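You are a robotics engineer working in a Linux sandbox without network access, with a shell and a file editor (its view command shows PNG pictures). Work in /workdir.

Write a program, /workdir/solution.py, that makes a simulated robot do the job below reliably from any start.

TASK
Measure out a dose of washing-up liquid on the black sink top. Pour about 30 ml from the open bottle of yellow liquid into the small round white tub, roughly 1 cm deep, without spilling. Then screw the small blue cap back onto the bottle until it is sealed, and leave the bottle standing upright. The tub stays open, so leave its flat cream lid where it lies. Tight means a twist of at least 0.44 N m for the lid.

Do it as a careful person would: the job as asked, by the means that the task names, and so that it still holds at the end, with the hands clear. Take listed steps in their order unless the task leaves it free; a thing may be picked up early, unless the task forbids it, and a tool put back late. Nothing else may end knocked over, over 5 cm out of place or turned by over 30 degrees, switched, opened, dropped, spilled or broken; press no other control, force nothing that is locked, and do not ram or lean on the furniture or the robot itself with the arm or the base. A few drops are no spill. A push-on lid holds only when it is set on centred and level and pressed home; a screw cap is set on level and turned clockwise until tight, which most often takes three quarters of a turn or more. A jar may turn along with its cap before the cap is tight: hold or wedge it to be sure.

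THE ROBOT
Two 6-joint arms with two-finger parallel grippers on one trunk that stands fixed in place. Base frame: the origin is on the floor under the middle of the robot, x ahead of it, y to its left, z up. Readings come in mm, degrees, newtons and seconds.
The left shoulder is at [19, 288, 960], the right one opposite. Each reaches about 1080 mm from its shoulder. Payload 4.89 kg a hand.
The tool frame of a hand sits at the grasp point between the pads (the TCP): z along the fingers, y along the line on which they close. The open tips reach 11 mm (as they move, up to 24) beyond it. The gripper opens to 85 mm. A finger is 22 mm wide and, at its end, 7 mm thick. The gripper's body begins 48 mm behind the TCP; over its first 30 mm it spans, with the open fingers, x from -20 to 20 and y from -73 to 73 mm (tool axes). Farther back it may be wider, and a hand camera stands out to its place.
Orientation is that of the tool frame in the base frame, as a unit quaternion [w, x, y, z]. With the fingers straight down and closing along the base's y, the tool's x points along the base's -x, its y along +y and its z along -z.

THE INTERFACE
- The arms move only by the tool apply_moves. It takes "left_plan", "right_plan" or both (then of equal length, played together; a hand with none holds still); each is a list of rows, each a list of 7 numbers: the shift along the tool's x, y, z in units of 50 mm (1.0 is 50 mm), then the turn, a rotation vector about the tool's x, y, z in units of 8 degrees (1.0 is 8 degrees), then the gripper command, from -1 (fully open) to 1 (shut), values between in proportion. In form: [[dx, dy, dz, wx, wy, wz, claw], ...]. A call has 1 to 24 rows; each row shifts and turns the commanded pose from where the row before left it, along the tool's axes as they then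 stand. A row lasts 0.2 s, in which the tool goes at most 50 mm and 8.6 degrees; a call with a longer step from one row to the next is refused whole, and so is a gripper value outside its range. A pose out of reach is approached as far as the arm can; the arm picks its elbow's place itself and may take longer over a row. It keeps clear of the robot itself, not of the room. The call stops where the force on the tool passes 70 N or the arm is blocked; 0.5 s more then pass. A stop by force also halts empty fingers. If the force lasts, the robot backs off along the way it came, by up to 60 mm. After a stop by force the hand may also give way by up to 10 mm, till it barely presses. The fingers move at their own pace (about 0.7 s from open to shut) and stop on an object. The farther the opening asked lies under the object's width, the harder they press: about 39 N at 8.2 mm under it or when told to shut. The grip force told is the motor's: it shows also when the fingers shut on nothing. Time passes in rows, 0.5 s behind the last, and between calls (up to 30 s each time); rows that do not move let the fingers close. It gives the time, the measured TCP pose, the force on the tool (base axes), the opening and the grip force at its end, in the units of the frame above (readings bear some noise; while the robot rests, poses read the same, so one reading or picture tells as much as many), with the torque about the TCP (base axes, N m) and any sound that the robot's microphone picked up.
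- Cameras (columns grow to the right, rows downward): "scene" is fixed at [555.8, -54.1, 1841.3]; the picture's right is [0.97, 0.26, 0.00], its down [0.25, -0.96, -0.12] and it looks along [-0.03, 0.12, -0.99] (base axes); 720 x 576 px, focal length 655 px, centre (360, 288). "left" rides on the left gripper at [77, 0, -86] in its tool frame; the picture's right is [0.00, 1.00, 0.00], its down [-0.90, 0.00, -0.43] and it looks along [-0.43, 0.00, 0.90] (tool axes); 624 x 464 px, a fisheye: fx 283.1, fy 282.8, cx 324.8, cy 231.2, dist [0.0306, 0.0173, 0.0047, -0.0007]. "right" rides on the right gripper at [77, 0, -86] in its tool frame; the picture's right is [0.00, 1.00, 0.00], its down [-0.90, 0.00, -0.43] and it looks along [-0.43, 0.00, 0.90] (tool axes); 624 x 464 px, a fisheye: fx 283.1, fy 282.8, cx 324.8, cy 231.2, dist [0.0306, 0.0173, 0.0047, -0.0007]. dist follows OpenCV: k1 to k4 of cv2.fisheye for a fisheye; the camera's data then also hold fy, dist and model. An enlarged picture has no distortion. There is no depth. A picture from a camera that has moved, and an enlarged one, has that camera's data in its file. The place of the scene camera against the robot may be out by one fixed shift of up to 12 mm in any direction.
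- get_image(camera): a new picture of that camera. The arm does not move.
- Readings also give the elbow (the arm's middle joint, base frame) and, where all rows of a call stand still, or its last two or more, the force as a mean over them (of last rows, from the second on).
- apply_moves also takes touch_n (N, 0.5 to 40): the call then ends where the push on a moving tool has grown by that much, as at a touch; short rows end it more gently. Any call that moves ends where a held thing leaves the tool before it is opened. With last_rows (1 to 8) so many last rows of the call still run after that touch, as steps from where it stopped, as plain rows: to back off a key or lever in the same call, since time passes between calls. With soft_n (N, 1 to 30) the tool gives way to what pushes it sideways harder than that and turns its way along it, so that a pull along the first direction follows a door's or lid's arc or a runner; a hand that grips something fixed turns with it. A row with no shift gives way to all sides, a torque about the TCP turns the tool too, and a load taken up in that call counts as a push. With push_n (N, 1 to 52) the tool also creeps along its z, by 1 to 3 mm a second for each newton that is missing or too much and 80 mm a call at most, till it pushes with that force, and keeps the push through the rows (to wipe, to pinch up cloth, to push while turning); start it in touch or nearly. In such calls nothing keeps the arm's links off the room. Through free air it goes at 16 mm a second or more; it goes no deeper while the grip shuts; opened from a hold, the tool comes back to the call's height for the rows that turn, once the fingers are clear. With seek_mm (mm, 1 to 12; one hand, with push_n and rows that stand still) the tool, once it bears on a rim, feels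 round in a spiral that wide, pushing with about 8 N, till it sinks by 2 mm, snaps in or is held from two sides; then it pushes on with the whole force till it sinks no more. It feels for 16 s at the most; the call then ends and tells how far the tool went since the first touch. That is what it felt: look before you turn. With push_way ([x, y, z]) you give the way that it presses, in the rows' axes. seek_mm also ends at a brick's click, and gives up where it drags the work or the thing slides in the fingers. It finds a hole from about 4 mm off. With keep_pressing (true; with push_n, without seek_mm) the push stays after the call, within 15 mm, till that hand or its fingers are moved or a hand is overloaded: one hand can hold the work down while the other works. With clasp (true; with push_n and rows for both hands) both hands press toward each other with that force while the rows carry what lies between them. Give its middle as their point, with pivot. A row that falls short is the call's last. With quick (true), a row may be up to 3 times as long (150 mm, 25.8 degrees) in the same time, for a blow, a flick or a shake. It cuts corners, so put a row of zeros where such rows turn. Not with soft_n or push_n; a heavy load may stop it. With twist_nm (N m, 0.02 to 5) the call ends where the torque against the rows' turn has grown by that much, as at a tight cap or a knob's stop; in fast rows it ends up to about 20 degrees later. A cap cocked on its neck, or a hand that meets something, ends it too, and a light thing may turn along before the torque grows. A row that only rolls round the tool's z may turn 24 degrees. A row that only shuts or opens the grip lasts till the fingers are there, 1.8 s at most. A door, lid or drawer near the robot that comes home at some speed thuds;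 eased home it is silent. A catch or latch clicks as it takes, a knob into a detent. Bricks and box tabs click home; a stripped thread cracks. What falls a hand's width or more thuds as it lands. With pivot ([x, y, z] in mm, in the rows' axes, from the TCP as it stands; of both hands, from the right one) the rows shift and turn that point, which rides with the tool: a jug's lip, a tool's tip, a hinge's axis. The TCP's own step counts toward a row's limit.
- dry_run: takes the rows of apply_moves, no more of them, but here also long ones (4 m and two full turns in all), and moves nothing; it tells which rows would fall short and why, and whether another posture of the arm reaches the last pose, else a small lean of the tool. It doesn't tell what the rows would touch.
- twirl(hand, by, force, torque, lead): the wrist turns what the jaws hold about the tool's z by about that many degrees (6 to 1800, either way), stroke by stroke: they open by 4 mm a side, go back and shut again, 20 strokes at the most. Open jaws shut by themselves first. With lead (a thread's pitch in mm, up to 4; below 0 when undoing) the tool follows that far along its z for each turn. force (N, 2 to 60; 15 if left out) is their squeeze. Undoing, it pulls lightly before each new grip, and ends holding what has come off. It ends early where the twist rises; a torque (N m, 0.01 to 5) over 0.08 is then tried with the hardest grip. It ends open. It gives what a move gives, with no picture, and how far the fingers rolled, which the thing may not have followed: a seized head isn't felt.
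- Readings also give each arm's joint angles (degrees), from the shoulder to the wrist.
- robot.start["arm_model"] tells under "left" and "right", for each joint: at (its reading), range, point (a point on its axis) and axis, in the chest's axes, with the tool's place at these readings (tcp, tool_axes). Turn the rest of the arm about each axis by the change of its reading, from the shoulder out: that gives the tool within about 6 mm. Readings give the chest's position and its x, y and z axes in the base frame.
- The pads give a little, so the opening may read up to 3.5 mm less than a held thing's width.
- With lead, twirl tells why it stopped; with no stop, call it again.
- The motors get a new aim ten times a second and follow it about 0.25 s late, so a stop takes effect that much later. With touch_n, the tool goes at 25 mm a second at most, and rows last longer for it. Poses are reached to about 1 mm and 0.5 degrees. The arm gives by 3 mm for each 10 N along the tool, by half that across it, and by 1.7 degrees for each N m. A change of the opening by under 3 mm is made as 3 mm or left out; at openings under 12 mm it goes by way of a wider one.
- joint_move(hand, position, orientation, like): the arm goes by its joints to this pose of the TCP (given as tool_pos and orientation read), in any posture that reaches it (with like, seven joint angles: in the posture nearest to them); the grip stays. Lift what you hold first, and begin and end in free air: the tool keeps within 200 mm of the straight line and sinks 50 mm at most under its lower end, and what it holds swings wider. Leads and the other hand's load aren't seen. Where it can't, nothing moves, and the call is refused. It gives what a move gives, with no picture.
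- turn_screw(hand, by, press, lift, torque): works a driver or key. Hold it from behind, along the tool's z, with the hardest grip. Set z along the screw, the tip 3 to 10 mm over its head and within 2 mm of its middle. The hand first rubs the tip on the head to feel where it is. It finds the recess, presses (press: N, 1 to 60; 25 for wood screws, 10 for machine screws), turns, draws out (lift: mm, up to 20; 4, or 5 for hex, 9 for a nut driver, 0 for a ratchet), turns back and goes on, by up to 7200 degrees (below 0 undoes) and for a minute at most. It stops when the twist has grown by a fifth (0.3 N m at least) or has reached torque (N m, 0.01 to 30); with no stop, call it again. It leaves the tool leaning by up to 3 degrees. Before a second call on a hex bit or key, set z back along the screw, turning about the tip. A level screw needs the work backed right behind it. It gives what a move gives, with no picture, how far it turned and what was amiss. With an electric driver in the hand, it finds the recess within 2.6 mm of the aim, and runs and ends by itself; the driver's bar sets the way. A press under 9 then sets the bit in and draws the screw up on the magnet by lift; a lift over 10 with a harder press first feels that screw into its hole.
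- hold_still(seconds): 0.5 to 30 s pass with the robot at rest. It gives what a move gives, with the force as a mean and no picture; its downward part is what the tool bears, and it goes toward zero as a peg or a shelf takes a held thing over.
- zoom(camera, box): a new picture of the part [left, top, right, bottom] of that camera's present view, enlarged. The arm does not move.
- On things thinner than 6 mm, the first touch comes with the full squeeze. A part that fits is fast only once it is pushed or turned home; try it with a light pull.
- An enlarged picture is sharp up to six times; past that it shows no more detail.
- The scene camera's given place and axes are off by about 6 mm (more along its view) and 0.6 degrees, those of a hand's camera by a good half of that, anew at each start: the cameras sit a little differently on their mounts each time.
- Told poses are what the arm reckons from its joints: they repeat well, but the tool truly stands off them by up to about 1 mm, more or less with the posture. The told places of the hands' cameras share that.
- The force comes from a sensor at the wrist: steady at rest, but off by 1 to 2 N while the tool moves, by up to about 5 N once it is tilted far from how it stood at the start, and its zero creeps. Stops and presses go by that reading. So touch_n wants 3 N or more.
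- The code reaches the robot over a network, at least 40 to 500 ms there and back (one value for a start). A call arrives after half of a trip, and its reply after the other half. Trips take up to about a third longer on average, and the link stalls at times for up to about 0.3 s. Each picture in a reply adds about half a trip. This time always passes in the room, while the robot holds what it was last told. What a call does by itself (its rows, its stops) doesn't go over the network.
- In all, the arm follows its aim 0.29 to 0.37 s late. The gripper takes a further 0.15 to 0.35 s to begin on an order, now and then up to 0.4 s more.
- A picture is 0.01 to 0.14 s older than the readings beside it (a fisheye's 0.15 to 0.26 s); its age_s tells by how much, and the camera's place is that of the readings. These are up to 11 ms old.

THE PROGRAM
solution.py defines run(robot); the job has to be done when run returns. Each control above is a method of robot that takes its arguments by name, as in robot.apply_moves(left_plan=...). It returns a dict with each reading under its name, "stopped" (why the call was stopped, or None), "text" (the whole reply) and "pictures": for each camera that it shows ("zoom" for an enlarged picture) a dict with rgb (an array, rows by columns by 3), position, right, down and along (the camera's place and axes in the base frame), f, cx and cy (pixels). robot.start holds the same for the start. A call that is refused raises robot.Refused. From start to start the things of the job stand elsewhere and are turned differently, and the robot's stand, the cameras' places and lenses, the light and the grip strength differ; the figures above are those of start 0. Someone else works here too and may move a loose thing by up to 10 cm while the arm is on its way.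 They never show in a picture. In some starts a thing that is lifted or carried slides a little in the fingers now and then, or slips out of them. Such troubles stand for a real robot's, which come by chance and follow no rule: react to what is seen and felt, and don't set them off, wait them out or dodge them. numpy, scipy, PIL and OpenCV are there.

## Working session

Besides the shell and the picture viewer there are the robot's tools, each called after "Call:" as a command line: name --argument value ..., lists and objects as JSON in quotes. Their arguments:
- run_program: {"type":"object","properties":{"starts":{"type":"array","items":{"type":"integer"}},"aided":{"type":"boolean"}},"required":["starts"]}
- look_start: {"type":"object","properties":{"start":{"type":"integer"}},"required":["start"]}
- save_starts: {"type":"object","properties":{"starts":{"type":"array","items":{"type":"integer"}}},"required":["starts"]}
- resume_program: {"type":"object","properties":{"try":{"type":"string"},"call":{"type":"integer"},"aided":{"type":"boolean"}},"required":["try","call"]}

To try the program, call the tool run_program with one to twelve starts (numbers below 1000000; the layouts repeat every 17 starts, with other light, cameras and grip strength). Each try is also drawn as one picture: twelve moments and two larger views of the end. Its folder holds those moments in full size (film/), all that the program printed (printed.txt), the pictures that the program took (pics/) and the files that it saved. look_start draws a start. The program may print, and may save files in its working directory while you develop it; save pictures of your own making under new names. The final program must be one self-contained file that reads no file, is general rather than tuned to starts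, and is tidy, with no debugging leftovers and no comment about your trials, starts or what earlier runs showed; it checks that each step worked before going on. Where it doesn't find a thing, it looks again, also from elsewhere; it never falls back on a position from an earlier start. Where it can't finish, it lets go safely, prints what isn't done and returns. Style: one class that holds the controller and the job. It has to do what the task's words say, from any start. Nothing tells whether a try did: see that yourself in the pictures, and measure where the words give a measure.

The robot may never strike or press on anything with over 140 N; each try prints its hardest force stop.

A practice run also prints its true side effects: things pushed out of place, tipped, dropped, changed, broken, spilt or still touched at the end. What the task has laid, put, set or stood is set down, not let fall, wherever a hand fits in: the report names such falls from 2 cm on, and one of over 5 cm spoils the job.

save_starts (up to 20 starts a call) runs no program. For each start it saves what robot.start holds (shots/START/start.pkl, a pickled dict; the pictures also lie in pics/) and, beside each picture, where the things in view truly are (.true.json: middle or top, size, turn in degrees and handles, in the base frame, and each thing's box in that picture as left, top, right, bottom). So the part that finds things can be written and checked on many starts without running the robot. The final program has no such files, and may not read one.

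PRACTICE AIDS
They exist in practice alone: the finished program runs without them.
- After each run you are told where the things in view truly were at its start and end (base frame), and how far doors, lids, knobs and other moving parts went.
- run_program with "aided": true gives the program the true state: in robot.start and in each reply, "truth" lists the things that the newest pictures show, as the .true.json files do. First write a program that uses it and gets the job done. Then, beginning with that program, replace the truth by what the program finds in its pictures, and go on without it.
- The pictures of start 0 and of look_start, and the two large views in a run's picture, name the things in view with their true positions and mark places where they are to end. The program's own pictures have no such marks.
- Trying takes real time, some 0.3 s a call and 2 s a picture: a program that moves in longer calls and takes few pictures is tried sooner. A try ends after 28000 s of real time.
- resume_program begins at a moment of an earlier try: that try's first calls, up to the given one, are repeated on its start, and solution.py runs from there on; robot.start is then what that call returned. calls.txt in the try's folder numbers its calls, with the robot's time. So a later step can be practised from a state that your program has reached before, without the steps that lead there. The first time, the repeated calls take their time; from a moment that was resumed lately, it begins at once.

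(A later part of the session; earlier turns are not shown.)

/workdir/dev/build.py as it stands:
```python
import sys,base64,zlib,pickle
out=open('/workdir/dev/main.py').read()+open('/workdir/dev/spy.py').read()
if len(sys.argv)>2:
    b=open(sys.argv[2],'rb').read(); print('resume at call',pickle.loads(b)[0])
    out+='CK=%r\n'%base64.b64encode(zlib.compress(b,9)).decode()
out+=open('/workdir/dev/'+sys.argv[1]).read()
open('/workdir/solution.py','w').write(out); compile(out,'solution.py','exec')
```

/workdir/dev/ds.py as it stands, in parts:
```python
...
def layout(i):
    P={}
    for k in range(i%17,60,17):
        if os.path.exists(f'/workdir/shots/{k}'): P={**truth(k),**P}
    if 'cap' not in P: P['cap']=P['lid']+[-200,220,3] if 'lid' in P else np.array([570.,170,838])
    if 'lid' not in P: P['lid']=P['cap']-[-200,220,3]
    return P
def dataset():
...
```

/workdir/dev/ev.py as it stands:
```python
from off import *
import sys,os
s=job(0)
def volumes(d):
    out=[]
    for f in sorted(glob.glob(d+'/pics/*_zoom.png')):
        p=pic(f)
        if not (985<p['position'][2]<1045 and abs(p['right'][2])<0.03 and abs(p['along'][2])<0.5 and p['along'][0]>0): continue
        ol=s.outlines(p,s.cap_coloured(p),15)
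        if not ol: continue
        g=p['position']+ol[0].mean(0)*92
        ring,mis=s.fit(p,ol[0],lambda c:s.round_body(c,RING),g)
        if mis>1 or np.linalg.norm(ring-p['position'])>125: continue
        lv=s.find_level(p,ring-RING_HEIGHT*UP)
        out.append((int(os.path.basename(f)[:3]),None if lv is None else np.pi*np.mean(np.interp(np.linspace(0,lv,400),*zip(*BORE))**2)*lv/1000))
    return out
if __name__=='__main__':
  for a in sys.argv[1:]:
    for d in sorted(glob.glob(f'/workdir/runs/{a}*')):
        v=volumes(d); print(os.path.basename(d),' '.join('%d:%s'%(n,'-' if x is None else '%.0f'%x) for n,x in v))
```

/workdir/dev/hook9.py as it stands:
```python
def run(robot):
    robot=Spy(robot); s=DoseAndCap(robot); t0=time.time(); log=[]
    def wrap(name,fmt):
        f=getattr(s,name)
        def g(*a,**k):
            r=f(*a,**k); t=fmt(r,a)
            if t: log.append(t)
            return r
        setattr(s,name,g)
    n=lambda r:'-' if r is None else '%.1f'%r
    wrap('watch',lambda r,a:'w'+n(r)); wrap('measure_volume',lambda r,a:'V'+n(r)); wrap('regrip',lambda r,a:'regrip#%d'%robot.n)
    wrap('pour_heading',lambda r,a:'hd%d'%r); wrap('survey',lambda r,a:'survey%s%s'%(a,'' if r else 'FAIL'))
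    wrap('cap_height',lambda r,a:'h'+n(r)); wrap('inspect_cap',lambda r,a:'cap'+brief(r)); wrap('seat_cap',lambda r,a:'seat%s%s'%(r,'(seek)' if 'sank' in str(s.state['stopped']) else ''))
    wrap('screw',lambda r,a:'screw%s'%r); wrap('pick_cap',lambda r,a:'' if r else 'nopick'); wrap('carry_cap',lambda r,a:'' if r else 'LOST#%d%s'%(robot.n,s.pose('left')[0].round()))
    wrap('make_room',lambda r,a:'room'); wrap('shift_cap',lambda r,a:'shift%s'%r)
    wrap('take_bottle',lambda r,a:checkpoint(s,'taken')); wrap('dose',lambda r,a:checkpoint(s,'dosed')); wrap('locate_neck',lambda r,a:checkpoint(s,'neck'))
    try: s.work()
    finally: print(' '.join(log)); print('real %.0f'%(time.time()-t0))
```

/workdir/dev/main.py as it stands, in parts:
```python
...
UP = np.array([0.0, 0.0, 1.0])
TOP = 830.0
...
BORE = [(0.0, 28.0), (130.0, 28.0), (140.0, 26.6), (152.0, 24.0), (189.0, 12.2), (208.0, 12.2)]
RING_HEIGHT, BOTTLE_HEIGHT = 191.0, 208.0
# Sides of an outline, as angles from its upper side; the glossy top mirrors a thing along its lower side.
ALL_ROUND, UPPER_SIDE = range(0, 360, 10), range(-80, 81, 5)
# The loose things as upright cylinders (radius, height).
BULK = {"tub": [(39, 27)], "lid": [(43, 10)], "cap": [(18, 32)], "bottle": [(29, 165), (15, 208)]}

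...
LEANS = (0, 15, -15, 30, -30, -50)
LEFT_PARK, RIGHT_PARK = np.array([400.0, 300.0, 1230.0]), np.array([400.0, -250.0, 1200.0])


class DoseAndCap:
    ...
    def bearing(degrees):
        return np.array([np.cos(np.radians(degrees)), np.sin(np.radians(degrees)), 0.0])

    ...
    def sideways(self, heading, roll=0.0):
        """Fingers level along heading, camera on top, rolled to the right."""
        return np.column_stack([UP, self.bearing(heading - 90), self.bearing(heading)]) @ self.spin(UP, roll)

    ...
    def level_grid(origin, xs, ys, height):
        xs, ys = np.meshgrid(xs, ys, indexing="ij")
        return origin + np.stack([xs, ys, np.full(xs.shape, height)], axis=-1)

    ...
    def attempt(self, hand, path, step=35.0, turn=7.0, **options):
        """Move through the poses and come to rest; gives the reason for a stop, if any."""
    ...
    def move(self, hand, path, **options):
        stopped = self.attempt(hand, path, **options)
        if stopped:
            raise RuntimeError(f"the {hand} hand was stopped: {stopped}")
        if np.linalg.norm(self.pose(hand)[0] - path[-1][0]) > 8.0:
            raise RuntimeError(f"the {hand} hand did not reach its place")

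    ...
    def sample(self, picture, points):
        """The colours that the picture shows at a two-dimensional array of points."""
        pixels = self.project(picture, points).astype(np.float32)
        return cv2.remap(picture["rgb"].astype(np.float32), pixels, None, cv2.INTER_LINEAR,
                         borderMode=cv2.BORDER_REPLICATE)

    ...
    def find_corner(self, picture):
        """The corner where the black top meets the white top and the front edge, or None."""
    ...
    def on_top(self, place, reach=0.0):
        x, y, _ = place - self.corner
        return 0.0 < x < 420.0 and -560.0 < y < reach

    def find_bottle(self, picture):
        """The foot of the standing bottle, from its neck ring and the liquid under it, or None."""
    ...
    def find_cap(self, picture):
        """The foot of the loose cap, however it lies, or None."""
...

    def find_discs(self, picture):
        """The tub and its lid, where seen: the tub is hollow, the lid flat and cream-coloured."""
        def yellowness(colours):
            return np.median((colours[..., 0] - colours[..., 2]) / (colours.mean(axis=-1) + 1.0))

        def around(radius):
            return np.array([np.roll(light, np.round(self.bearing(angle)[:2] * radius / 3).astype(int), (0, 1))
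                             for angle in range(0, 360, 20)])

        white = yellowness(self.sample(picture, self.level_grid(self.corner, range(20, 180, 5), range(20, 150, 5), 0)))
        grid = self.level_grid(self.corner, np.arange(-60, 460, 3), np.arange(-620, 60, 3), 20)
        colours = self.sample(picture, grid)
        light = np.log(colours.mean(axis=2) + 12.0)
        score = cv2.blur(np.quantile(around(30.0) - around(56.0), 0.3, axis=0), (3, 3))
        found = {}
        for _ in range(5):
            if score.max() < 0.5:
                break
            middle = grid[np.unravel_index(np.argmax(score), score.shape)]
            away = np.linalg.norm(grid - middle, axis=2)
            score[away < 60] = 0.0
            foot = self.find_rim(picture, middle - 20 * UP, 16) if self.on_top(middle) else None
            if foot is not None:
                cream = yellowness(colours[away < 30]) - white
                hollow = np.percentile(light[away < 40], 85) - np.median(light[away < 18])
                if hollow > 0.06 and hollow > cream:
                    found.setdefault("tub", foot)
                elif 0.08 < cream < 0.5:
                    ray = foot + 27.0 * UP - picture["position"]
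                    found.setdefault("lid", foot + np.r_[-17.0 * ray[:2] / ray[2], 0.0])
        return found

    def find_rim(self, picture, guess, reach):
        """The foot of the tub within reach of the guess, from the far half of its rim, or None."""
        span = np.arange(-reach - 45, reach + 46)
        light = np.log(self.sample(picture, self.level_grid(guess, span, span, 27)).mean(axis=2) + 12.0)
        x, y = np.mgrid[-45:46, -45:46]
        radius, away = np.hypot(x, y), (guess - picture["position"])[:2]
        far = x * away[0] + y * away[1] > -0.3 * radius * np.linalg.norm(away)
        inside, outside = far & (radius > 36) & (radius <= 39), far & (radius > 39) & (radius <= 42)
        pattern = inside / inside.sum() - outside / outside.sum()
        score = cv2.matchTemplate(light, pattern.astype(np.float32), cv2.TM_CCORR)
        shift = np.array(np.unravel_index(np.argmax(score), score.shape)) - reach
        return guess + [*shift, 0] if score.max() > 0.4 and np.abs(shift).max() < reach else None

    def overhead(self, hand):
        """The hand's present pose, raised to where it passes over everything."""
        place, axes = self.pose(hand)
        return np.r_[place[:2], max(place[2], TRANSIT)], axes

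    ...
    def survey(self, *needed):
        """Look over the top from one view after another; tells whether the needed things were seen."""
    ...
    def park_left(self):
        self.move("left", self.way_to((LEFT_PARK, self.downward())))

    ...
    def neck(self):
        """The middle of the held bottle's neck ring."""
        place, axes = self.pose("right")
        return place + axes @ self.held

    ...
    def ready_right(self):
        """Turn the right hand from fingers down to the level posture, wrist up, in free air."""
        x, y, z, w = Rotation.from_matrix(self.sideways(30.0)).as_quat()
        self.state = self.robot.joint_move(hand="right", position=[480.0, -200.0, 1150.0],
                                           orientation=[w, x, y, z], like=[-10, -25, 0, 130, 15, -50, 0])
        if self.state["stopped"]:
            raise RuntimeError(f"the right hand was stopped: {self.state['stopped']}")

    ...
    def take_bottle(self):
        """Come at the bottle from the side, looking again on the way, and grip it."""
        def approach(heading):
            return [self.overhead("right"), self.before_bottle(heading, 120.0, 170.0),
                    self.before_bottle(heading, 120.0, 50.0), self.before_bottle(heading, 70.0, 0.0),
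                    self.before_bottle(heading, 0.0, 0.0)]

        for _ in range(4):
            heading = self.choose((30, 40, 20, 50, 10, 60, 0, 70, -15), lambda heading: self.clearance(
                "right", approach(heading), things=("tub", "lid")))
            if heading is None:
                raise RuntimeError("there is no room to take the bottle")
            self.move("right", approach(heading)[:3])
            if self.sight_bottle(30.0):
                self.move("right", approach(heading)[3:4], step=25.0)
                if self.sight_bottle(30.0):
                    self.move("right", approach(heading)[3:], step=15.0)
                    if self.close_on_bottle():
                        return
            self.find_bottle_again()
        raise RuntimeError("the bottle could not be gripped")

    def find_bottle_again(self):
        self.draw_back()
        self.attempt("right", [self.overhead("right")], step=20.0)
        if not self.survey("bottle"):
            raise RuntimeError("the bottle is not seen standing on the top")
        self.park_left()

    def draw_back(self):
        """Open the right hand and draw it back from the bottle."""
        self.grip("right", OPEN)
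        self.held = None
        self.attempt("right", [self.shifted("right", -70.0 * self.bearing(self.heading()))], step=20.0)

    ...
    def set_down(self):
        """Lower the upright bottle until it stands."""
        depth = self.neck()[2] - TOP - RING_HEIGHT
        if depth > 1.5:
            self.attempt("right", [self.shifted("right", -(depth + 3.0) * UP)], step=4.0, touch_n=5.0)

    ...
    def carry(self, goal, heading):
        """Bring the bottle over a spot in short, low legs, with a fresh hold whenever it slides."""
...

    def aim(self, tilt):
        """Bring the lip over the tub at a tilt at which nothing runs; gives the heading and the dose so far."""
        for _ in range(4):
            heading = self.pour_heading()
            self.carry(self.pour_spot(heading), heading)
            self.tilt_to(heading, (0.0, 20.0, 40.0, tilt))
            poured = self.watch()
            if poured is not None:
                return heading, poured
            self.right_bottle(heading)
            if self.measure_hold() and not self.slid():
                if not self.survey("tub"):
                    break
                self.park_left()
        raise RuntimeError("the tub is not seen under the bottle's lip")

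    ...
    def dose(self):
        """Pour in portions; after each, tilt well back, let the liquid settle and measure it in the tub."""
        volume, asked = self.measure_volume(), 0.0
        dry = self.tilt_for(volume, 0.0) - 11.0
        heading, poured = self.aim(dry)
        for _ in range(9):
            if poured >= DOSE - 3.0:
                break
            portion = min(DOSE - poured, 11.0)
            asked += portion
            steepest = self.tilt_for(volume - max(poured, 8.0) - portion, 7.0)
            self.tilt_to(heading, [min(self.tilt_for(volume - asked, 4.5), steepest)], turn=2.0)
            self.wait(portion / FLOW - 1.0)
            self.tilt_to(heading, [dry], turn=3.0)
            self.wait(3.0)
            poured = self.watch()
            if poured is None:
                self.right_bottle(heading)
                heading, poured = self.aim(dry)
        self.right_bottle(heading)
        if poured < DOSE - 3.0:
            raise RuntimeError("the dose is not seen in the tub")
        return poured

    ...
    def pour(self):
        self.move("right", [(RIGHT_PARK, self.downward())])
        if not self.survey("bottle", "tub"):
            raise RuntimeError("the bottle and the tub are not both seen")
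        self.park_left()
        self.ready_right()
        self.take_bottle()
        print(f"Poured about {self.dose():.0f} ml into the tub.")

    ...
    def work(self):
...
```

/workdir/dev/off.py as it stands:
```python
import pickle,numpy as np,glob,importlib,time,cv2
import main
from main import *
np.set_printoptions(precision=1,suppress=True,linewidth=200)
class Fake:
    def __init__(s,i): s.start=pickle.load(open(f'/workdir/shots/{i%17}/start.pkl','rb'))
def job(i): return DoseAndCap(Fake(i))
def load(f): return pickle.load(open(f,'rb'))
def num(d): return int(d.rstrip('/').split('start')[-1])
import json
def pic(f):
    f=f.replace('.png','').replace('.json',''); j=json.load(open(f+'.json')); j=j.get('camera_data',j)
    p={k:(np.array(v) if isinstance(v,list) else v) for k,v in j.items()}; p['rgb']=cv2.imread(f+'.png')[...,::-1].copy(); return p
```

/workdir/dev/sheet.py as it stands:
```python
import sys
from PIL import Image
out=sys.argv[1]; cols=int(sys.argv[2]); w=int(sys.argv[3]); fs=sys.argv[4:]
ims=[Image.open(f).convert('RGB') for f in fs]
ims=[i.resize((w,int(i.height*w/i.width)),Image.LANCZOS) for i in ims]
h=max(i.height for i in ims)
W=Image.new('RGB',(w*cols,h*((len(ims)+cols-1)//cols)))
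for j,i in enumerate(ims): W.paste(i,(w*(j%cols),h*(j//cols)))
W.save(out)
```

View /tmp/a.png

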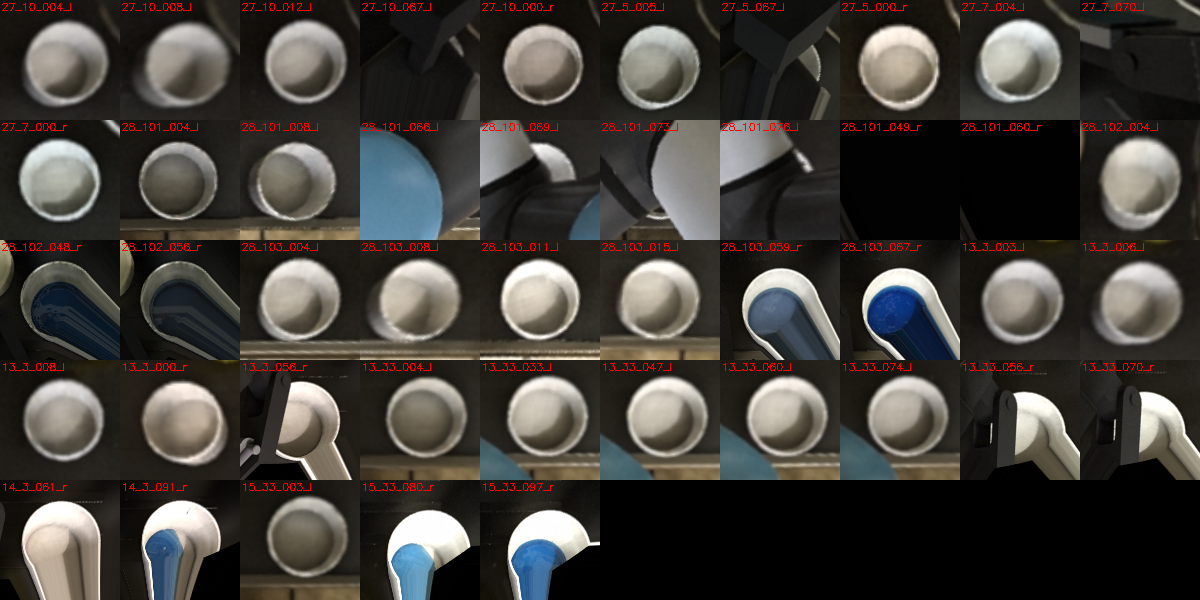

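```bash
cd /workdir/dev; cp main.py main_v2.py; python - <<'E'
s=open('main.py').read()
a=s.index('    def find_discs(self, picture):'); b=s.index('    def find_rim(self')
s=s[:a]+'''    def find_discs(self, picture):
        """The tub and its lid, where seen: both have a light rim, but the tub is shaded inside, the lid cream."""
        def yellowness(colours):
            return np.median((colours[..., 0] - colours[..., 2]) / (colours.mean(axis=-1) + 1.0))

        def around(*radii):
            return np.array([[np.roll(light, np.round(self.bearing(angle)[:2] * radius / 2).astype(int), (0, 1))
                              for angle in range(0, 360, 15)] for radius in radii])

        white = yellowness(self.sample(picture, self.level_grid(self.corner, range(20, 180, 5), range(20, 150, 5), 0)))
        grid = self.level_grid(self.corner, np.arange(-60, 460, 2), np.arange(-620, 60, 2), TUB_HEIGHT)
        colours = self.sample(picture, grid)
        light = np.log(colours.mean(axis=2) + 12.0)
        edges = around(34, 36, 38).max(axis=0) - around(44, 48, 54).min(axis=0)
        score, found = cv2.blur(np.quantile(edges, 0.15, axis=0), (3, 3)), {}
        while score.max() > 0.65:
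            middle = grid[np.unravel_index(np.argmax(score), score.shape)]
            away = np.linalg.norm(grid - middle, axis=2)
            score[away < 60] = 0.0
            foot = self.find_rim(picture, middle - TUB_HEIGHT * UP, 16) if self.on_top(middle) else None
            if foot is None:
                continue
            cream = yellowness(colours[away < 34]) - white
            uneven = np.ptp(np.percentile(light[away < 34], [10, 90]))
            hollow = np.percentile(light[away < 40], 85) - np.median(light[away < 18])
            if uneven > 0.4 and hollow > max(0.06, 1.7 * cream):
                found.setdefault("tub", foot)
            elif 0.05 < cream < 0.4:
                ray = middle - picture["position"]
                found.setdefault("lid", foot + np.r_[(LID_HEIGHT - TUB_HEIGHT) * ray[:2] / ray[2], 0.0])
        return found

'''+s[b:]
s=s.replace('''RING_HEIGHT, BOTTLE_HEIGHT = 191.0, 208.0
''','''RING_HEIGHT, BOTTLE_HEIGHT, TUB_HEIGHT, LID_HEIGHT = 191.0, 208.0, 27.0, 10.0
''')
s=s.replace('''BULK = {"tub": [(39, 27)], "lid": [(43, 10)], "cap": [(18, 32)], "bottle": [(29, 165), (15, 208)]}''','''BULK = {"tub": [(39, TUB_HEIGHT)], "lid": [(43, LID_HEIGHT)], "cap": [(18, 32)],
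        "bottle": [(29, 165), (15, BOTTLE_HEIGHT)]}''')
s=s.replace("self.level_grid(guess, span, span, 27)","self.level_grid(guess, span, span, TUB_HEIGHT)")
open('main.py','w').write(s)
E
cat > t24.py <<'E'
from ds import *
s=job(0); n=0; E=[];L=[]; t=time.time()
for name,p,P in dataset():
    s.corner=np.r_[(P['cap']-[94,-9,0])[:2],TOP]; f=s.find_discs(p); n+=1
    if 'tub' not in f: print('no tub',name)
    else:
        e=np.linalg.norm((f['tub']-P['food tub'])[:2]); E.append(e)
        if e>16: print('tub off',name,e)
    if 'lid' in f:
        e=np.linalg.norm((f['lid']-P['lid'])[:2]); L.append(e)
        if e>22: print('lid off',name,e)
    elif name[0]=='r': print('no lid',name)
print(n,len(E),np.percentile(E,[50,90,100]),len(L),np.percentile(L,[50,90,100]),(time.time()-t)/n)
E
python t24.py
```

```text
no tub s15l
no lid r011_start32_003
no lid r012_start33_006
no lid r016_start5_003
no lid r027_start10_008
no lid r028_start101_008
no lid r028_start103_008
100 99 [ 4.5 10.  14.2] 64 [ 5.3 10.6 14.4] 0.07980768442153931
```

```bash
cd /workdir/dev; python - <<'E'
s=open('main.py').read()
def rep(a,b,n=1):
    global s
    assert s.count(a)==n,(a,s.count(a)); s=s.replace(a,b)
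rep('''LEFT_PARK, RIGHT_PARK = np.array([400.0, 300.0, 1230.0]), np.array([400.0, -250.0, 1200.0])
''','''LEFT_PARK, RIGHT_PARK = np.array([400.0, 300.0, 1230.0]), np.array([400.0, -250.0, 1200.0])
RIGHT_READY = np.array([480.0, -200.0, 1150.0])
''')
rep('''        self.state = self.robot.joint_move(hand="right", position=[480.0, -200.0, 1150.0],
''','''        self.state = self.robot.joint_move(hand="right", position=RIGHT_READY.tolist(),
''')
rep('''    def find_bottle_again(self):
        self.draw_back()
        self.attempt("right", [self.overhead("right")], step=20.0)
        if not self.survey("bottle"):
            raise RuntimeError("the bottle is not seen standing on the top")
        self.park_left()
''','''    def find_things(self):
        if not self.survey("bottle", "tub"):
            raise RuntimeError("the standing bottle and the tub are not both seen")
        self.park_left()

    def find_again(self):
        """Let the standing bottle be, take the right hand out of the view and look over the top anew."""
        self.draw_back()
        self.move("right", [self.overhead("right"), (RIGHT_READY, self.sideways(30.0))], step=25.0)
        self.find_things()
''')
rep("self.find_bottle_again()","self.find_again()",2)
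rep('''        if not self.survey("bottle", "tub"):
            raise RuntimeError("the bottle and the tub are not both seen")
        self.park_left()
        self.ready_right()
''','''        self.find_things()
        self.ready_right()
''')
rep('''    def aim(self, tilt):
        """Bring the lip over the tub at a tilt at which nothing runs; gives the heading and the dose so far."""
''','''    def aim(self, tilt, home):
        """Bring the lip over the tub at a tilt at which nothing runs; gives the heading and the dose so far.

        If the tub is not there, the bottle goes back to its home (spot, heading) while the tub is sought.
        """
''')
rep('''                if not self.survey("tub"):
                    break
                self.park_left()
''','''                self.carry(*home)
                self.set_down()
                self.find_again()
                self.take_bottle()
''')
rep('''        heading, poured = self.aim(dry)
        for _ in range(9):''','''        home = np.r_[self.neck()[:2], TOP], self.heading()
        heading, poured = self.aim(dry, home)
        for _ in range(9):''')
rep("heading, poured = self.aim(dry)","heading, poured = self.aim(dry, home)")
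open('main.py','w').write(s)
h=open('hook9.py').read()
h=h.replace("wrap('make_room'","wrap('find_again',lambda r,a:'AGAIN#%d'%robot.n); wrap('make_room'")
open('hook9.py','w').write(h)
# fake moves
h2=h.replace("    try: s.work()","""    rr=s.ready_right; k=int(abs(robot.start['left_tool_pos'][0]*10))%360
    def ready():
        rr(); s.places['bottle']=s.places['bottle']+90*s.bearing(k); log.append('fake%d'%k)
    s.ready_right=ready; mv=s.measure_volume
    def vol():
        s.places['tub']=s.places['tub']+80*s.bearing(60+k%90); s.places['cap']=s.places['cap']+[-40,-80,0]; return mv()
    s.measure_volume=vol
    try: s.work()""")
open('hook10.py','w').write(h2)
E
python build.py hook9.py
```

```text
(no output)
```

Call:
run_program --starts '[118,104,105,106,107,108]'

```text
start 118: the program ran to its end; ended at 21 s after 16 calls; force stops 0; side effects: none; picture: runs/030_start118/film.png
truly, at the start (base frame, mm): detergent bottle middle [606.0, 82.0, 934.0], turned 153.0 degrees; food tub middle [466.0, -69.0, 844.0], turned -126.0 degrees; air fryer timer dial middle [698.0, 347.0, 1066.0], turned to 0.0 degrees (shut 0.0, open 270.0); silicone spoon middle [500.0, 448.0, 965.0], turned -90.0 degrees; air fryer temperature dial middle [698.0, 437.0, 1066.0], turned to 0.0 degrees (shut 0.0, open 270.0); silicone spoon middle [547.0, 495.0, 965.0], turned 0.0 degrees; silicone spoon middle [453.0, 495.0, 966.0], turned 180.0 degrees; squashed roll of baking paper middle [780.0, 440.0, 1176.0], turned -90.0 degrees; lid middle [520.0, 220.0, 838.0], turned -90.0 degrees; silicone spoon middle [500.0, 541.0, 961.0], turned 89.0 degrees; utensil pot middle [500.0, 495.0, 898.0], turned -90.0 degrees; air fryer basket middle [754.0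, 392.0, 922.0], slid to 0.0 (shut 0.0, open 145.0); white cloth middle [495.0, 649.0, 1264.0], its own corners [[398.0, 654.0, 955.0], [592.0, 645.0, 947.0], [603.0, 666.0, 1160.0], [396.0, 656.0, 1156.0]], 3% lying open
truly, at the end (base frame, mm): detergent bottle middle [606.0, 82.0, 934.0], turned 153.0 degrees; food tub middle [466.0, -69.0, 844.0], turned -126.0 degrees; silicone spoon middle [500.0, 448.0, 965.0], turned -90.0 degrees; silicone spoon middle [453.0, 495.0, 966.0], turned 180.0 degrees; air fryer timer dial middle [698.0, 347.0, 1066.0], turned to 0.0 degrees (shut 0.0, open 270.0); silicone spoon middle [547.0, 495.0, 965.0], turned 0.0 degrees; white cloth middle [495.0, 649.0, 1264.0], its own corners [[398.0, 654.0, 955.0], [592.0, 645.0, 947.0], [603.0, 666.0, 1160.0], [396.0, 656.0, 1156.0]], 3% lying open; air fryer temperature dial middle [698.0, 437.0, 1066.0], turned to 0.0 degrees (shut 0.0, open 270.0); silicone spoon middle [500.0, 541.0, 961.0], turned 89.0 degrees; utensil pot middle [500.0, 495.0, 898.0], turned -90.0 degrees; squashed roll of baking paper middle [780.0, 440.0, 1176.0], turned -90.0 degrees; lid middle [520.0, 220.0, 838.0], turned -90.0 degrees
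truly, parts that move: air fryer timer dial turns from 0 (shut) to 270 (open) degrees: 0 at the start, 0 to 0 on the way, 0 at the end; air fryer temperature dial turns from 0 (shut) to 270 (open) degrees: 0 at the start, 0 to 0 on the way, 0 at the end; air fryer basket slides from 0 (shut) to 145 (open) mm: 0 at the start, 0 to 0 on the way, 0 at the end; soap dispenser pump slides from 0 (shut) to 13 (open) mm: -0 at the start, -0 to -0 on the way, -0 at the end; kitchen tap lever turns from 0 (shut) to 90 (open) degrees: 0 at the start, 0 to 0 on the way, 0 at the end
Not done: pour the dose; screw the cap on; leave the bottle standing, because the standing bottle and the tub are not both seen.
survey('bottle', 'tub')FAIL
real 40

start 104: the program ran to its end; ended at 217 s after 112 calls; force stops 0; side effects: none; picture: runs/030_start104/film.png
truly, at the start (base frame, mm): detergent bottle middle [511.0, 34.0, 934.0], turned -145.0 degrees; food tub middle [517.0, -193.0, 844.0], turned -28.0 degrees; silicone spoon middle [550.0, 398.0, 965.0], turned -90.0 degrees; air fryer timer dial middle [748.0, 297.0, 1066.0], turned to 0.0 degrees (shut 0.0, open 270.0); silicone spoon middle [503.0, 445.0, 966.0], turned 180.0 degrees; air fryer temperature dial middle [748.0, 387.0, 1066.0], turned to 0.0 degrees (shut 0.0, open 270.0); silicone spoon middle [597.0, 445.0, 965.0], turned 0.0 degrees; silicone spoon middle [550.0, 491.0, 961.0], turned 89.0 degrees; squashed roll of baking paper middle [830.0, 390.0, 1176.0], turned -90.0 degrees; white cloth middle [545.0, 599.0, 1264.0], its own corners [[448.0, 604.0, 955.0], [642.0, 595.0, 947.0], [653.0, 616.0, 1160.0], [446.0, 606.0, 1156.0]], 3% lying open; lid middle [570.0, 170.0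, 838.0], turned -90.0 degrees; utensil pot middle [550.0, 445.0, 898.0], turned -90.0 degrees; air fryer basket middle [804.0, 342.0, 922.0], slid to 0.0 (shut 0.0, open 145.0)
truly, at the end (base frame, mm): detergent bottle middle [640.0, -41.0, 934.0], turned -128.0 degrees; food tub middle [517.0, -193.0, 844.0], turned -28.0 degrees; lid middle [640.0, -41.0, 1034.0], turned 12.0 degrees; silicone spoon middle [503.0, 445.0, 966.0], turned 180.0 degrees; silicone spoon middle [550.0, 398.0, 965.0], turned -90.0 degrees; lid middle [770.0, -50.0, 835.0], turned -90.0 degrees; white cloth middle [545.0, 599.0, 1264.0], its own corners [[448.0, 604.0, 955.0], [642.0, 595.0, 947.0], [653.0, 616.0, 1160.0], [446.0, 606.0, 1156.0]], 3% lying open; silicone spoon middle [597.0, 445.0, 965.0], turned 0.0 degrees; soap dispenser pump middle [920.0, -22.0, 988.0], slid to -0.0 (shut 0.0, open 13.0); silicone spoon middle [550.0, 491.0, 961.0], turned 89.0 degrees; kitchen tap lever middle [900.0, -269.0, 1029.0], turned to 0.0 degrees (shut 0.0, open 90.0); air fryer timer dial middle [748.0, 297.0, 1066.0], turned to 0.0 degrees (shut 0.0, open 270.0); air fryer temperature dial middle [748.0, 387.0, 1066.0], turned to 0.0 degrees (shut 0.0, open 270.0); utensil pot middle [550.0, 445.0, 898.0], turned -90.0 degrees; soap dispenser middle [920.0, -32.0, 898.0], turned -90.0 degrees; sponge middle [928.0, -182.0, 850.0]
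truly, parts that move: air fryer timer dial turns from 0 (shut) to 270 (open) degrees: 0 at the start, 0 to 0 on the way, 0 at the end; air fryer temperature dial turns from 0 (shut) to 270 (open) degrees: 0 at the start, 0 to 0 on the way, 0 at the end; air fryer basket slides from 0 (shut) to 145 (open) mm: 0 at the start, 0 to 0 on the way, 0 at the end; kitchen tap lever turns from 0 (shut) to 90 (open) degrees: 0 at the start, 0 to 0 on the way, 0 at the end; soap dispenser pump slides from 0 (shut) to 13 (open) mm: -0 at the start, -0 to -0 on the way, -0 at the end
Poured about 29 ml into the tub.
The dose is in the tub, and the closed bottle stands upright.
survey('bottle', 'tub') V285.7 hd-10 w-6.0 w-6.0 w7.5 w9.6 w18.8 w28.8 regrip#71 cap([570.4 170.1 838. ],[0. 0. 1.]) seatTrue h15.4 screwTrue h12.3 h12.4
real 629

start 105: the program ran to its end; ended at 198 s after 118 calls; force stops 0; side effects: none; picture: runs/030_start105/film.png
truly, at the start (base frame, mm): detergent bottle middle [670.0, -122.0, 934.0], turned 163.0 degrees; food tub middle [569.0, -87.0, 844.0], turned 89.0 degrees; air fryer timer dial middle [748.0, 297.0, 1066.0], turned to 0.0 degrees (shut 0.0, open 270.0); silicone spoon middle [550.0, 398.0, 965.0], turned -90.0 degrees; lid middle [570.0, 170.0, 838.0], turned -90.0 degrees; silicone spoon middle [503.0, 445.0, 966.0], turned 180.0 degrees; air fryer temperature dial middle [748.0, 387.0, 1066.0], turned to 0.0 degrees (shut 0.0, open 270.0); kitchen tap lever middle [900.0, -269.0, 1029.0], turned to 0.0 degrees (shut 0.0, open 90.0); silicone spoon middle [597.0, 445.0, 965.0], turned 0.0 degrees
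truly, at the end (base frame, mm): detergent bottle middle [639.0, -26.0, 934.0], turned 175.0 degrees; food tub middle [569.0, -87.0, 844.0], turned 89.0 degrees; lid middle [639.0, -26.0, 1034.0], turned 9.0 degrees; silicone spoon middle [503.0, 445.0, 966.0], turned 180.0 degrees; silicone spoon middle [550.0, 398.0, 965.0], turned -90.0 degrees; lid middle [770.0, -50.0, 835.0], turned -90.0 degrees; white cloth middle [545.0, 599.0, 1264.0], its own corners [[448.0, 604.0, 955.0], [642.0, 595.0, 947.0], [653.0, 615.0, 1160.0], [446.0, 605.0, 1156.0]], 3% lying open; soap dispenser pump middle [920.0, -118.0, 988.0], slid to -0.0 (shut 0.0, open 13.0); silicone spoon middle [597.0, 445.0, 965.0], turned 0.0 degrees; silicone spoon middle [550.0, 490.0, 961.0], turned 89.0 degrees; kitchen tap lever middle [900.0, -269.0, 1029.0], turned to 0.0 degrees (shut 0.0, open 90.0); air fryer temperature dial middle [748.0, 387.0, 1066.0], turned to 0.0 degrees (shut 0.0, open 270.0); utensil pot middle [550.0, 445.0, 898.0], turned -90.0 degrees; soap dispenser middle [920.0, -128.0, 898.0], turned -90.0 degrees; squashed roll of baking paper middle [830.0, 390.0, 1176.0], turned -90.0 degrees
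truly, parts that move: air fryer timer dial turns from 0 (shut) to 270 (open) degrees: 0 at the start, 0 to 0 on the way, 0 at the end; air fryer temperature dial turns from 0 (shut) to 270 (open) degrees: 0 at the start, 0 to 0 on the way, 0 at the end; kitchen tap lever turns from 0 (shut) to 90 (open) degrees: 0 at the start, 0 to 0 on the way, 0 at the end; soap dispenser pump slides from 0 (shut) to 13 (open) mm: -0 at the start, -0 to -0 on the way, -0 at the end; air fryer basket slides from 0 (shut) to 145 (open) mm: 0 at the start, 0 to 0 on the way, 0 at the end
Poured about 31 ml into the tub.
The dose is in the tub, and the closed bottle stands upright.
survey('bottle', 'tub') V392.1 hd10 w-7.5 w4.6 w13.1 w26.6 w30.9 regrip#73 cap([570.6 170.2 838. ],[0. 0. 1.]) seatTrue h15.4 screwTrue h12.5 h12.5
real 645

start 106: the program ran to its end; ended at 210 s after 115 calls; force stops 0; side effects: none; picture: runs/030_start106/film.png
truly, at the start (base frame, mm): detergent bottle middle [696.0, 108.0, 934.0], turned -120.0 degrees; food tub middle [561.0, -165.0, 844.0], turned 164.0 degrees; silicone spoon middle [550.0, 398.0, 965.0], turned -90.0 degrees; silicone spoon middle [503.0, 445.0, 966.0], turned 180.0 degrees; silicone spoon middle [597.0, 445.0, 965.0], turned 0.0 degrees; air fryer timer dial middle [748.0, 297.0, 1066.0], turned to 0.0 degrees (shut 0.0, open 270.0); silicone spoon middle [550.0, 490.0, 961.0], turned 89.0 degrees; air fryer temperature dial middle [748.0, 387.0, 1066.0], turned to 0.0 degrees (shut 0.0, open 270.0); white cloth middle [545.0, 599.0, 1264.0], its own corners [[448.0, 604.0, 955.0], [642.0, 595.0, 947.0], [653.0, 615.0, 1160.0], [446.0, 605.0, 1156.0]], 3% lying open; utensil pot middle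 [550.0, 445.0, 898.0], turned -90.0 degrees; squashed roll of baking paper middle [830.0, 390.0, 1176.0], turned -90.0 degrees; lid middle [570.0, 170.0, 838.0], turned -90.0 degrees; air fryer basket middle [804.0, 342.0, 922.0], slid to 0.0 (shut 0.0, open 145.0); kitchen tap lever middle [900.0, -269.0, 1029.0], turned to 0.0 degrees (shut 0.0, open 90.0)
truly, at the end (base frame, mm): detergent bottle middle [635.0, -43.0, 934.0], turned -95.0 degrees; food tub middle [561.0, -165.0, 844.0], turned 164.0 degrees; lid middle [635.0, -43.0, 1034.0], turned 12.0 degrees; silicone spoon middle [503.0, 445.0, 966.0], turned 180.0 degrees; silicone spoon middle [550.0, 398.0, 965.0], turned -90.0 degrees; white cloth middle [545.0, 599.0, 1264.0], its own corners [[448.0, 604.0, 955.0], [642.0, 595.0, 947.0], [653.0, 615.0, 1160.0], [446.0, 605.0, 1156.0]], 3% lying open; lid middle [770.0, -50.0, 835.0], turned -90.0 degrees; silicone spoon middle [597.0, 445.0, 965.0], turned 0.0 degrees; silicone spoon middle [550.0, 490.0, 961.0], turned 89.0 degrees; soap dispenser pump middle [920.0, -131.0, 988.0], slid to -0.0 (shut 0.0, open 13.0); kitchen tap lever middle [900.0, -269.0, 1029.0], turned to 0.0 degrees (shut 0.0, open 90.0); air fryer timer dial middle [748.0, 297.0, 1066.0], turned to 0.0 degrees (shut 0.0, open 270.0); air fryer temperature dial middle [748.0, 387.0, 1066.0], turned to 0.0 degrees (shut 0.0, open 270.0); utensil pot middle [550.0, 445.0, 898.0], turned -90.0 degrees; soap dispenser middle [920.0, -141.0, 898.0], turned -90.0 degrees; squashed roll of baking paper middle [830.0, 390.0, 1176.0], turned -90.0 degrees
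truly, parts that move: air fryer timer dial turns from 0 (shut) to 270 (open) degrees: 0 at the start, 0 to 0 on the way, 0 at the end; air fryer temperature dial turns from 0 (shut) to 270 (open) degrees: 0 at the start, 0 to 0 on the way, 0 at the end; air fryer basket slides from 0 (shut) to 145 (open) mm: 0 at the start, 0 to 0 on the way, 0 at the end; kitchen tap lever turns from 0 (shut) to 90 (open) degrees: 0 at the start, 0 to 0 on the way, 0 at the end; soap dispenser pump slides from 0 (shut) to 13 (open) mm: -0 at the start, -0 to -0 on the way, -0 at the end
Poured about 29 ml into the tub.
The dose is in the tub, and the closed bottle stands upright.
survey('bottle', 'tub') V332.2 hd10 w-6.7 w-6.0 w13.1 w16.7 w28.8 regrip#67 cap([570.5 168.6 838. ],[0. 0. 1.]) seatTrue h15.3 screwTrue h12.3 h12.3
real 579

start 107: the program ran to its end; ended at 223 s after 103 calls; force stops 0; side effects: none; picture: runs/030_start107/film.png
truly, at the start (base frame, mm): detergent bottle middle [632.0, 22.0, 934.0], turned 130.0 degrees; food tub middle [570.0, -122.0, 844.0], turned 93.0 degrees; air fryer timer dial middle [748.0, 347.0, 1066.0], turned to 0.0 degrees (shut 0.0, open 270.0); silicone spoon middle [550.0, 448.0, 965.0], turned -90.0 degrees; air fryer temperature dial middle [748.0, 437.0, 1066.0], turned to 0.0 degrees (shut 0.0, open 270.0); silicone spoon middle [503.0, 495.0, 966.0], turned 180.0 degrees; lid middle [570.0, 220.0, 838.0], turned -90.0 degrees; silicone spoon middle [597.0, 495.0, 965.0], turned 0.0 degrees; squashed roll of baking paper middle [830.0, 440.0, 1176.0], turned -90.0 degrees; silicone spoon middle [550.0, 540.0, 961.0], turned 89.0 degrees; kitchen tap lever middle [900.0, -219.0, 1029.0], turned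 to 0.0 degrees (shut 0.0, open 90.0); utensil pot middle [550.0, 495.0, 898.0], turned -90.0 degrees; air fryer basket middle [804.0, 392.0, 922.0], slid to 0.0 (shut 0.0, open 145.0); white cloth middle [545.0, 649.0, 1264.0], its own corners [[448.0, 654.0, 955.0], [642.0, 645.0, 947.0], [654.0, 665.0, 1160.0], [446.0, 655.0, 1156.0]], 3% lying open
truly, at the end (base frame, mm): detergent bottle middle [641.0, 11.0, 934.0], turned 145.0 degrees; food tub middle [570.0, -122.0, 844.0], turned 93.0 degrees; lid middle [641.0, 11.0, 1034.0], turned 12.0 degrees; silicone spoon middle [550.0, 448.0, 965.0], turned -90.0 degrees; lid middle [770.0, 0.0, 835.0], turned -90.0 degrees; silicone spoon middle [503.0, 495.0, 966.0], turned 180.0 degrees; soap dispenser pump middle [920.0, 0.0, 988.0], slid to -0.0 (shut 0.0, open 13.0); kitchen tap lever middle [900.0, -219.0, 1029.0], turned to 0.0 degrees (shut 0.0, open 90.0); silicone spoon middle [597.0, 495.0, 965.0], turned 0.0 degrees; white cloth middle [545.0, 649.0, 1264.0], its own corners [[448.0, 654.0, 955.0], [642.0, 645.0, 947.0], [654.0, 665.0, 1160.0], [446.0, 655.0, 1156.0]], 3% lying open; silicone spoon middle [550.0, 540.0, 961.0], turned 89.0 degrees; air fryer timer dial middle [748.0, 347.0, 1066.0], turned to 0.0 degrees (shut 0.0, open 270.0); air fryer temperature dial middle [748.0, 437.0, 1066.0], turned to 0.0 degrees (shut 0.0, open 270.0); soap dispenser middle [920.0, -10.0, 898.0], turned -90.0 degrees; utensil pot middle [550.0, 495.0, 898.0], turned -90.0 degrees; sponge middle [928.0, -160.0, 850.0]
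truly, parts that move: air fryer timer dial turns from 0 (shut) to 270 (open) degrees: 0 at the start, 0 to 0 on the way, 0 at the end; air fryer temperature dial turns from 0 (shut) to 270 (open) degrees: 0 at the start, 0 to 0 on the way, 0 at the end; kitchen tap lever turns from 0 (shut) to 90 (open) degrees: 0 at the start, 0 to 0 on the way, 0 at the end; air fryer basket slides from 0 (shut) to 145 (open) mm: 0 at the start, 0 to 0 on the way, 0 at the end; soap dispenser pump slides from 0 (shut) to 13 (open) mm: -0 at the start, -0 to -0 on the way, -0 at the end
Poured about 32 ml into the tub.
The dose is in the tub, and the closed bottle stands upright.
survey('bottle', 'tub') V360.7 hd10 w-5.3 w-1.1 w13.8 w25.2 w32.3 regrip#63 cap([570.8 218.7 838. ],[0. 0. 1.]) seatTrue h15.2 screwTrue h12.3 h12.3
real 546

start 108: the program ran to its end; ended at 184 s after 101 calls; force stops 0; side effects: none; picture: runs/030_start108/film.png
truly, at the start (base frame, mm): detergent bottle middle [715.0, 114.0, 934.0], turned -156.0 degrees; food tub middle [696.0, -179.0, 844.0], turned -9.0 degrees; silicone spoon middle [600.0, 398.0, 965.0], turned -90.0 degrees; silicone spoon middle [553.0, 445.0, 966.0], turned 180.0 degrees; silicone spoon middle [647.0, 445.0, 965.0], turned 0.0 degrees; air fryer timer dial middle [798.0, 297.0, 1066.0], turned to 0.0 degrees (shut 0.0, open 270.0); silicone spoon middle [600.0, 491.0, 961.0], turned 89.0 degrees; white cloth middle [595.0, 599.0, 1264.0], its own corners [[498.0, 604.0, 955.0], [692.0, 595.0, 947.0], [703.0, 616.0, 1160.0], [496.0, 606.0, 1156.0]], 3% lying open; air fryer temperature dial middle [798.0, 387.0, 1066.0], turned to 0.0 degrees (shut 0.0, open 270.0); utensil pot middle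 [600.0, 445.0, 898.0], turned -90.0 degrees; lid middle [620.0, 170.0, 838.0], turned -90.0 degrees; air fryer basket middle [854.0, 342.0, 922.0], slid to 0.0 (shut 0.0, open 145.0)
truly, at the end (base frame, mm): detergent bottle middle [688.0, -43.0, 934.0], turned -155.0 degrees; food tub middle [696.0, -179.0, 844.0], turned -9.0 degrees; lid middle [688.0, -43.0, 1034.0], turned 2.0 degrees; silicone spoon middle [553.0, 445.0, 966.0], turned 180.0 degrees; lid middle [820.0, -50.0, 835.0], turned -90.0 degrees; silicone spoon middle [600.0, 398.0, 965.0], turned -90.0 degrees; soap dispenser pump middle [970.0, -108.0, 988.0], slid to -0.0 (shut 0.0, open 13.0); white cloth middle [595.0, 599.0, 1264.0], its own corners [[498.0, 604.0, 955.0], [692.0, 595.0, 947.0], [703.0, 616.0, 1160.0], [496.0, 606.0, 1156.0]], 3% lying open; kitchen tap lever middle [950.0, -269.0, 1029.0], turned to 0.0 degrees (shut 0.0, open 90.0); silicone spoon middle [600.0, 491.0, 961.0], turned 89.0 degrees; silicone spoon middle [647.0, 445.0, 965.0], turned 0.0 degrees; soap dispenser middle [970.0, -118.0, 898.0], turned -90.0 degrees; air fryer timer dial middle [798.0, 297.0, 1066.0], turned to 0.0 degrees (shut 0.0, open 270.0); utensil pot middle [600.0, 445.0, 898.0], turned -90.0 degrees; air fryer temperature dial middle [798.0, 387.0, 1066.0], turned to 0.0 degrees (shut 0.0, open 270.0)
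truly, parts that move: air fryer timer dial turns from 0 (shut) to 270 (open) degrees: 0 at the start, 0 to 0 on the way, 0 at the end; air fryer temperature dial turns from 0 (shut) to 270 (open) degrees: 0 at the start, 0 to 0 on the way, 0 at the end; air fryer basket slides from 0 (shut) to 145 (open) mm: 0 at the start, 0 to 0 on the way, 0 at the end; soap dispenser pump slides from 0 (shut) to 13 (open) mm: -0 at the start, -0 to -0 on the way, -0 at the end; kitchen tap lever turns from 0 (shut) to 90 (open) degrees: 0 at the start, 0 to 0 on the way, 0 at the end
Poured about 32 ml into the tub.
The dose is in the tub, and the closed bottle stands upright.
survey('bottle', 'tub') V389.6 hd20 w-8.9 w8.9 w21.7 w31.6 regrip#57 cap([620.5 168.3 838. ],[0. 0. 1.]) seatTrue h15.5 screwTrue h12.6 h12.6
real 494
```

```bash
cd /workdir/dev; python ev.py 030; cat > t25.py <<'E'
from ds import *
import sys
d=sys.argv[1]; s=job(0); P=layout(num(d)); print(P['cap']-[94,-9,0])
for f in sorted(glob.glob(d+'/pics/*_left.png'))[:6]:
    p=pic(f); c=s.find_corner(p); 
    s.corner=c if c is not None else np.r_[(P['cap']-[94,-9,0])[:2],TOP]
    print(f[-12:],c,s.find_discs(p),s.find_bottle(p),s.find_cap(p))
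E
python t25.py ../runs/030_start118; python sheet.py /tmp/a.png 2 624 $(ls ../runs/030_start118/pics/*_left.png | sed -n 2,5p)
```

```text
030_start104 15:288 19:286 23:286 26:286 28:286 76:- 79:252 81:254 85:252 88:252
030_start105 22:392 26:392 30:392 33:392 35:392 37:392 77:360 80:360 82:360 86:360 89:360
030_start106 16:332 20:333 24:333 26:335 29:335 31:333 72:304 74:305 76:305 80:304 83:304
030_start107 16:361 20:361 24:361 27:361 68:330 70:331 73:331 76:332 80:330
030_start108 16:390 20:390 24:390 26:390 29:390 61:358 64:358 68:359 71:359
030_start118 
[426. 229. 838.]
000_left.png [424. 232. 830.] {'tub': array([462., -70., 830.])} None [518.4 217.8 830. ]
005_left.png [416. 232. 830.] {'lid': array([718.9,  -0.8, 830. ]), 'tub': array([464., -69., 830.])} None [518.5 219.  830. ]
008_left.png [426. 234. 830.] {'tub': array([463., -69., 830.])} None [518.7 219.6 830. ]
012_left.png [424. 230. 830.] {'lid': array([719.7,  -1.2, 830. ]), 'tub': array([464., -69., 830.])} None [518.3 217.8 830. ]
015_left.png [426. 228. 830.] {'tub': array([463., -69., 830.])} None [518.1 218.  830. ]
```

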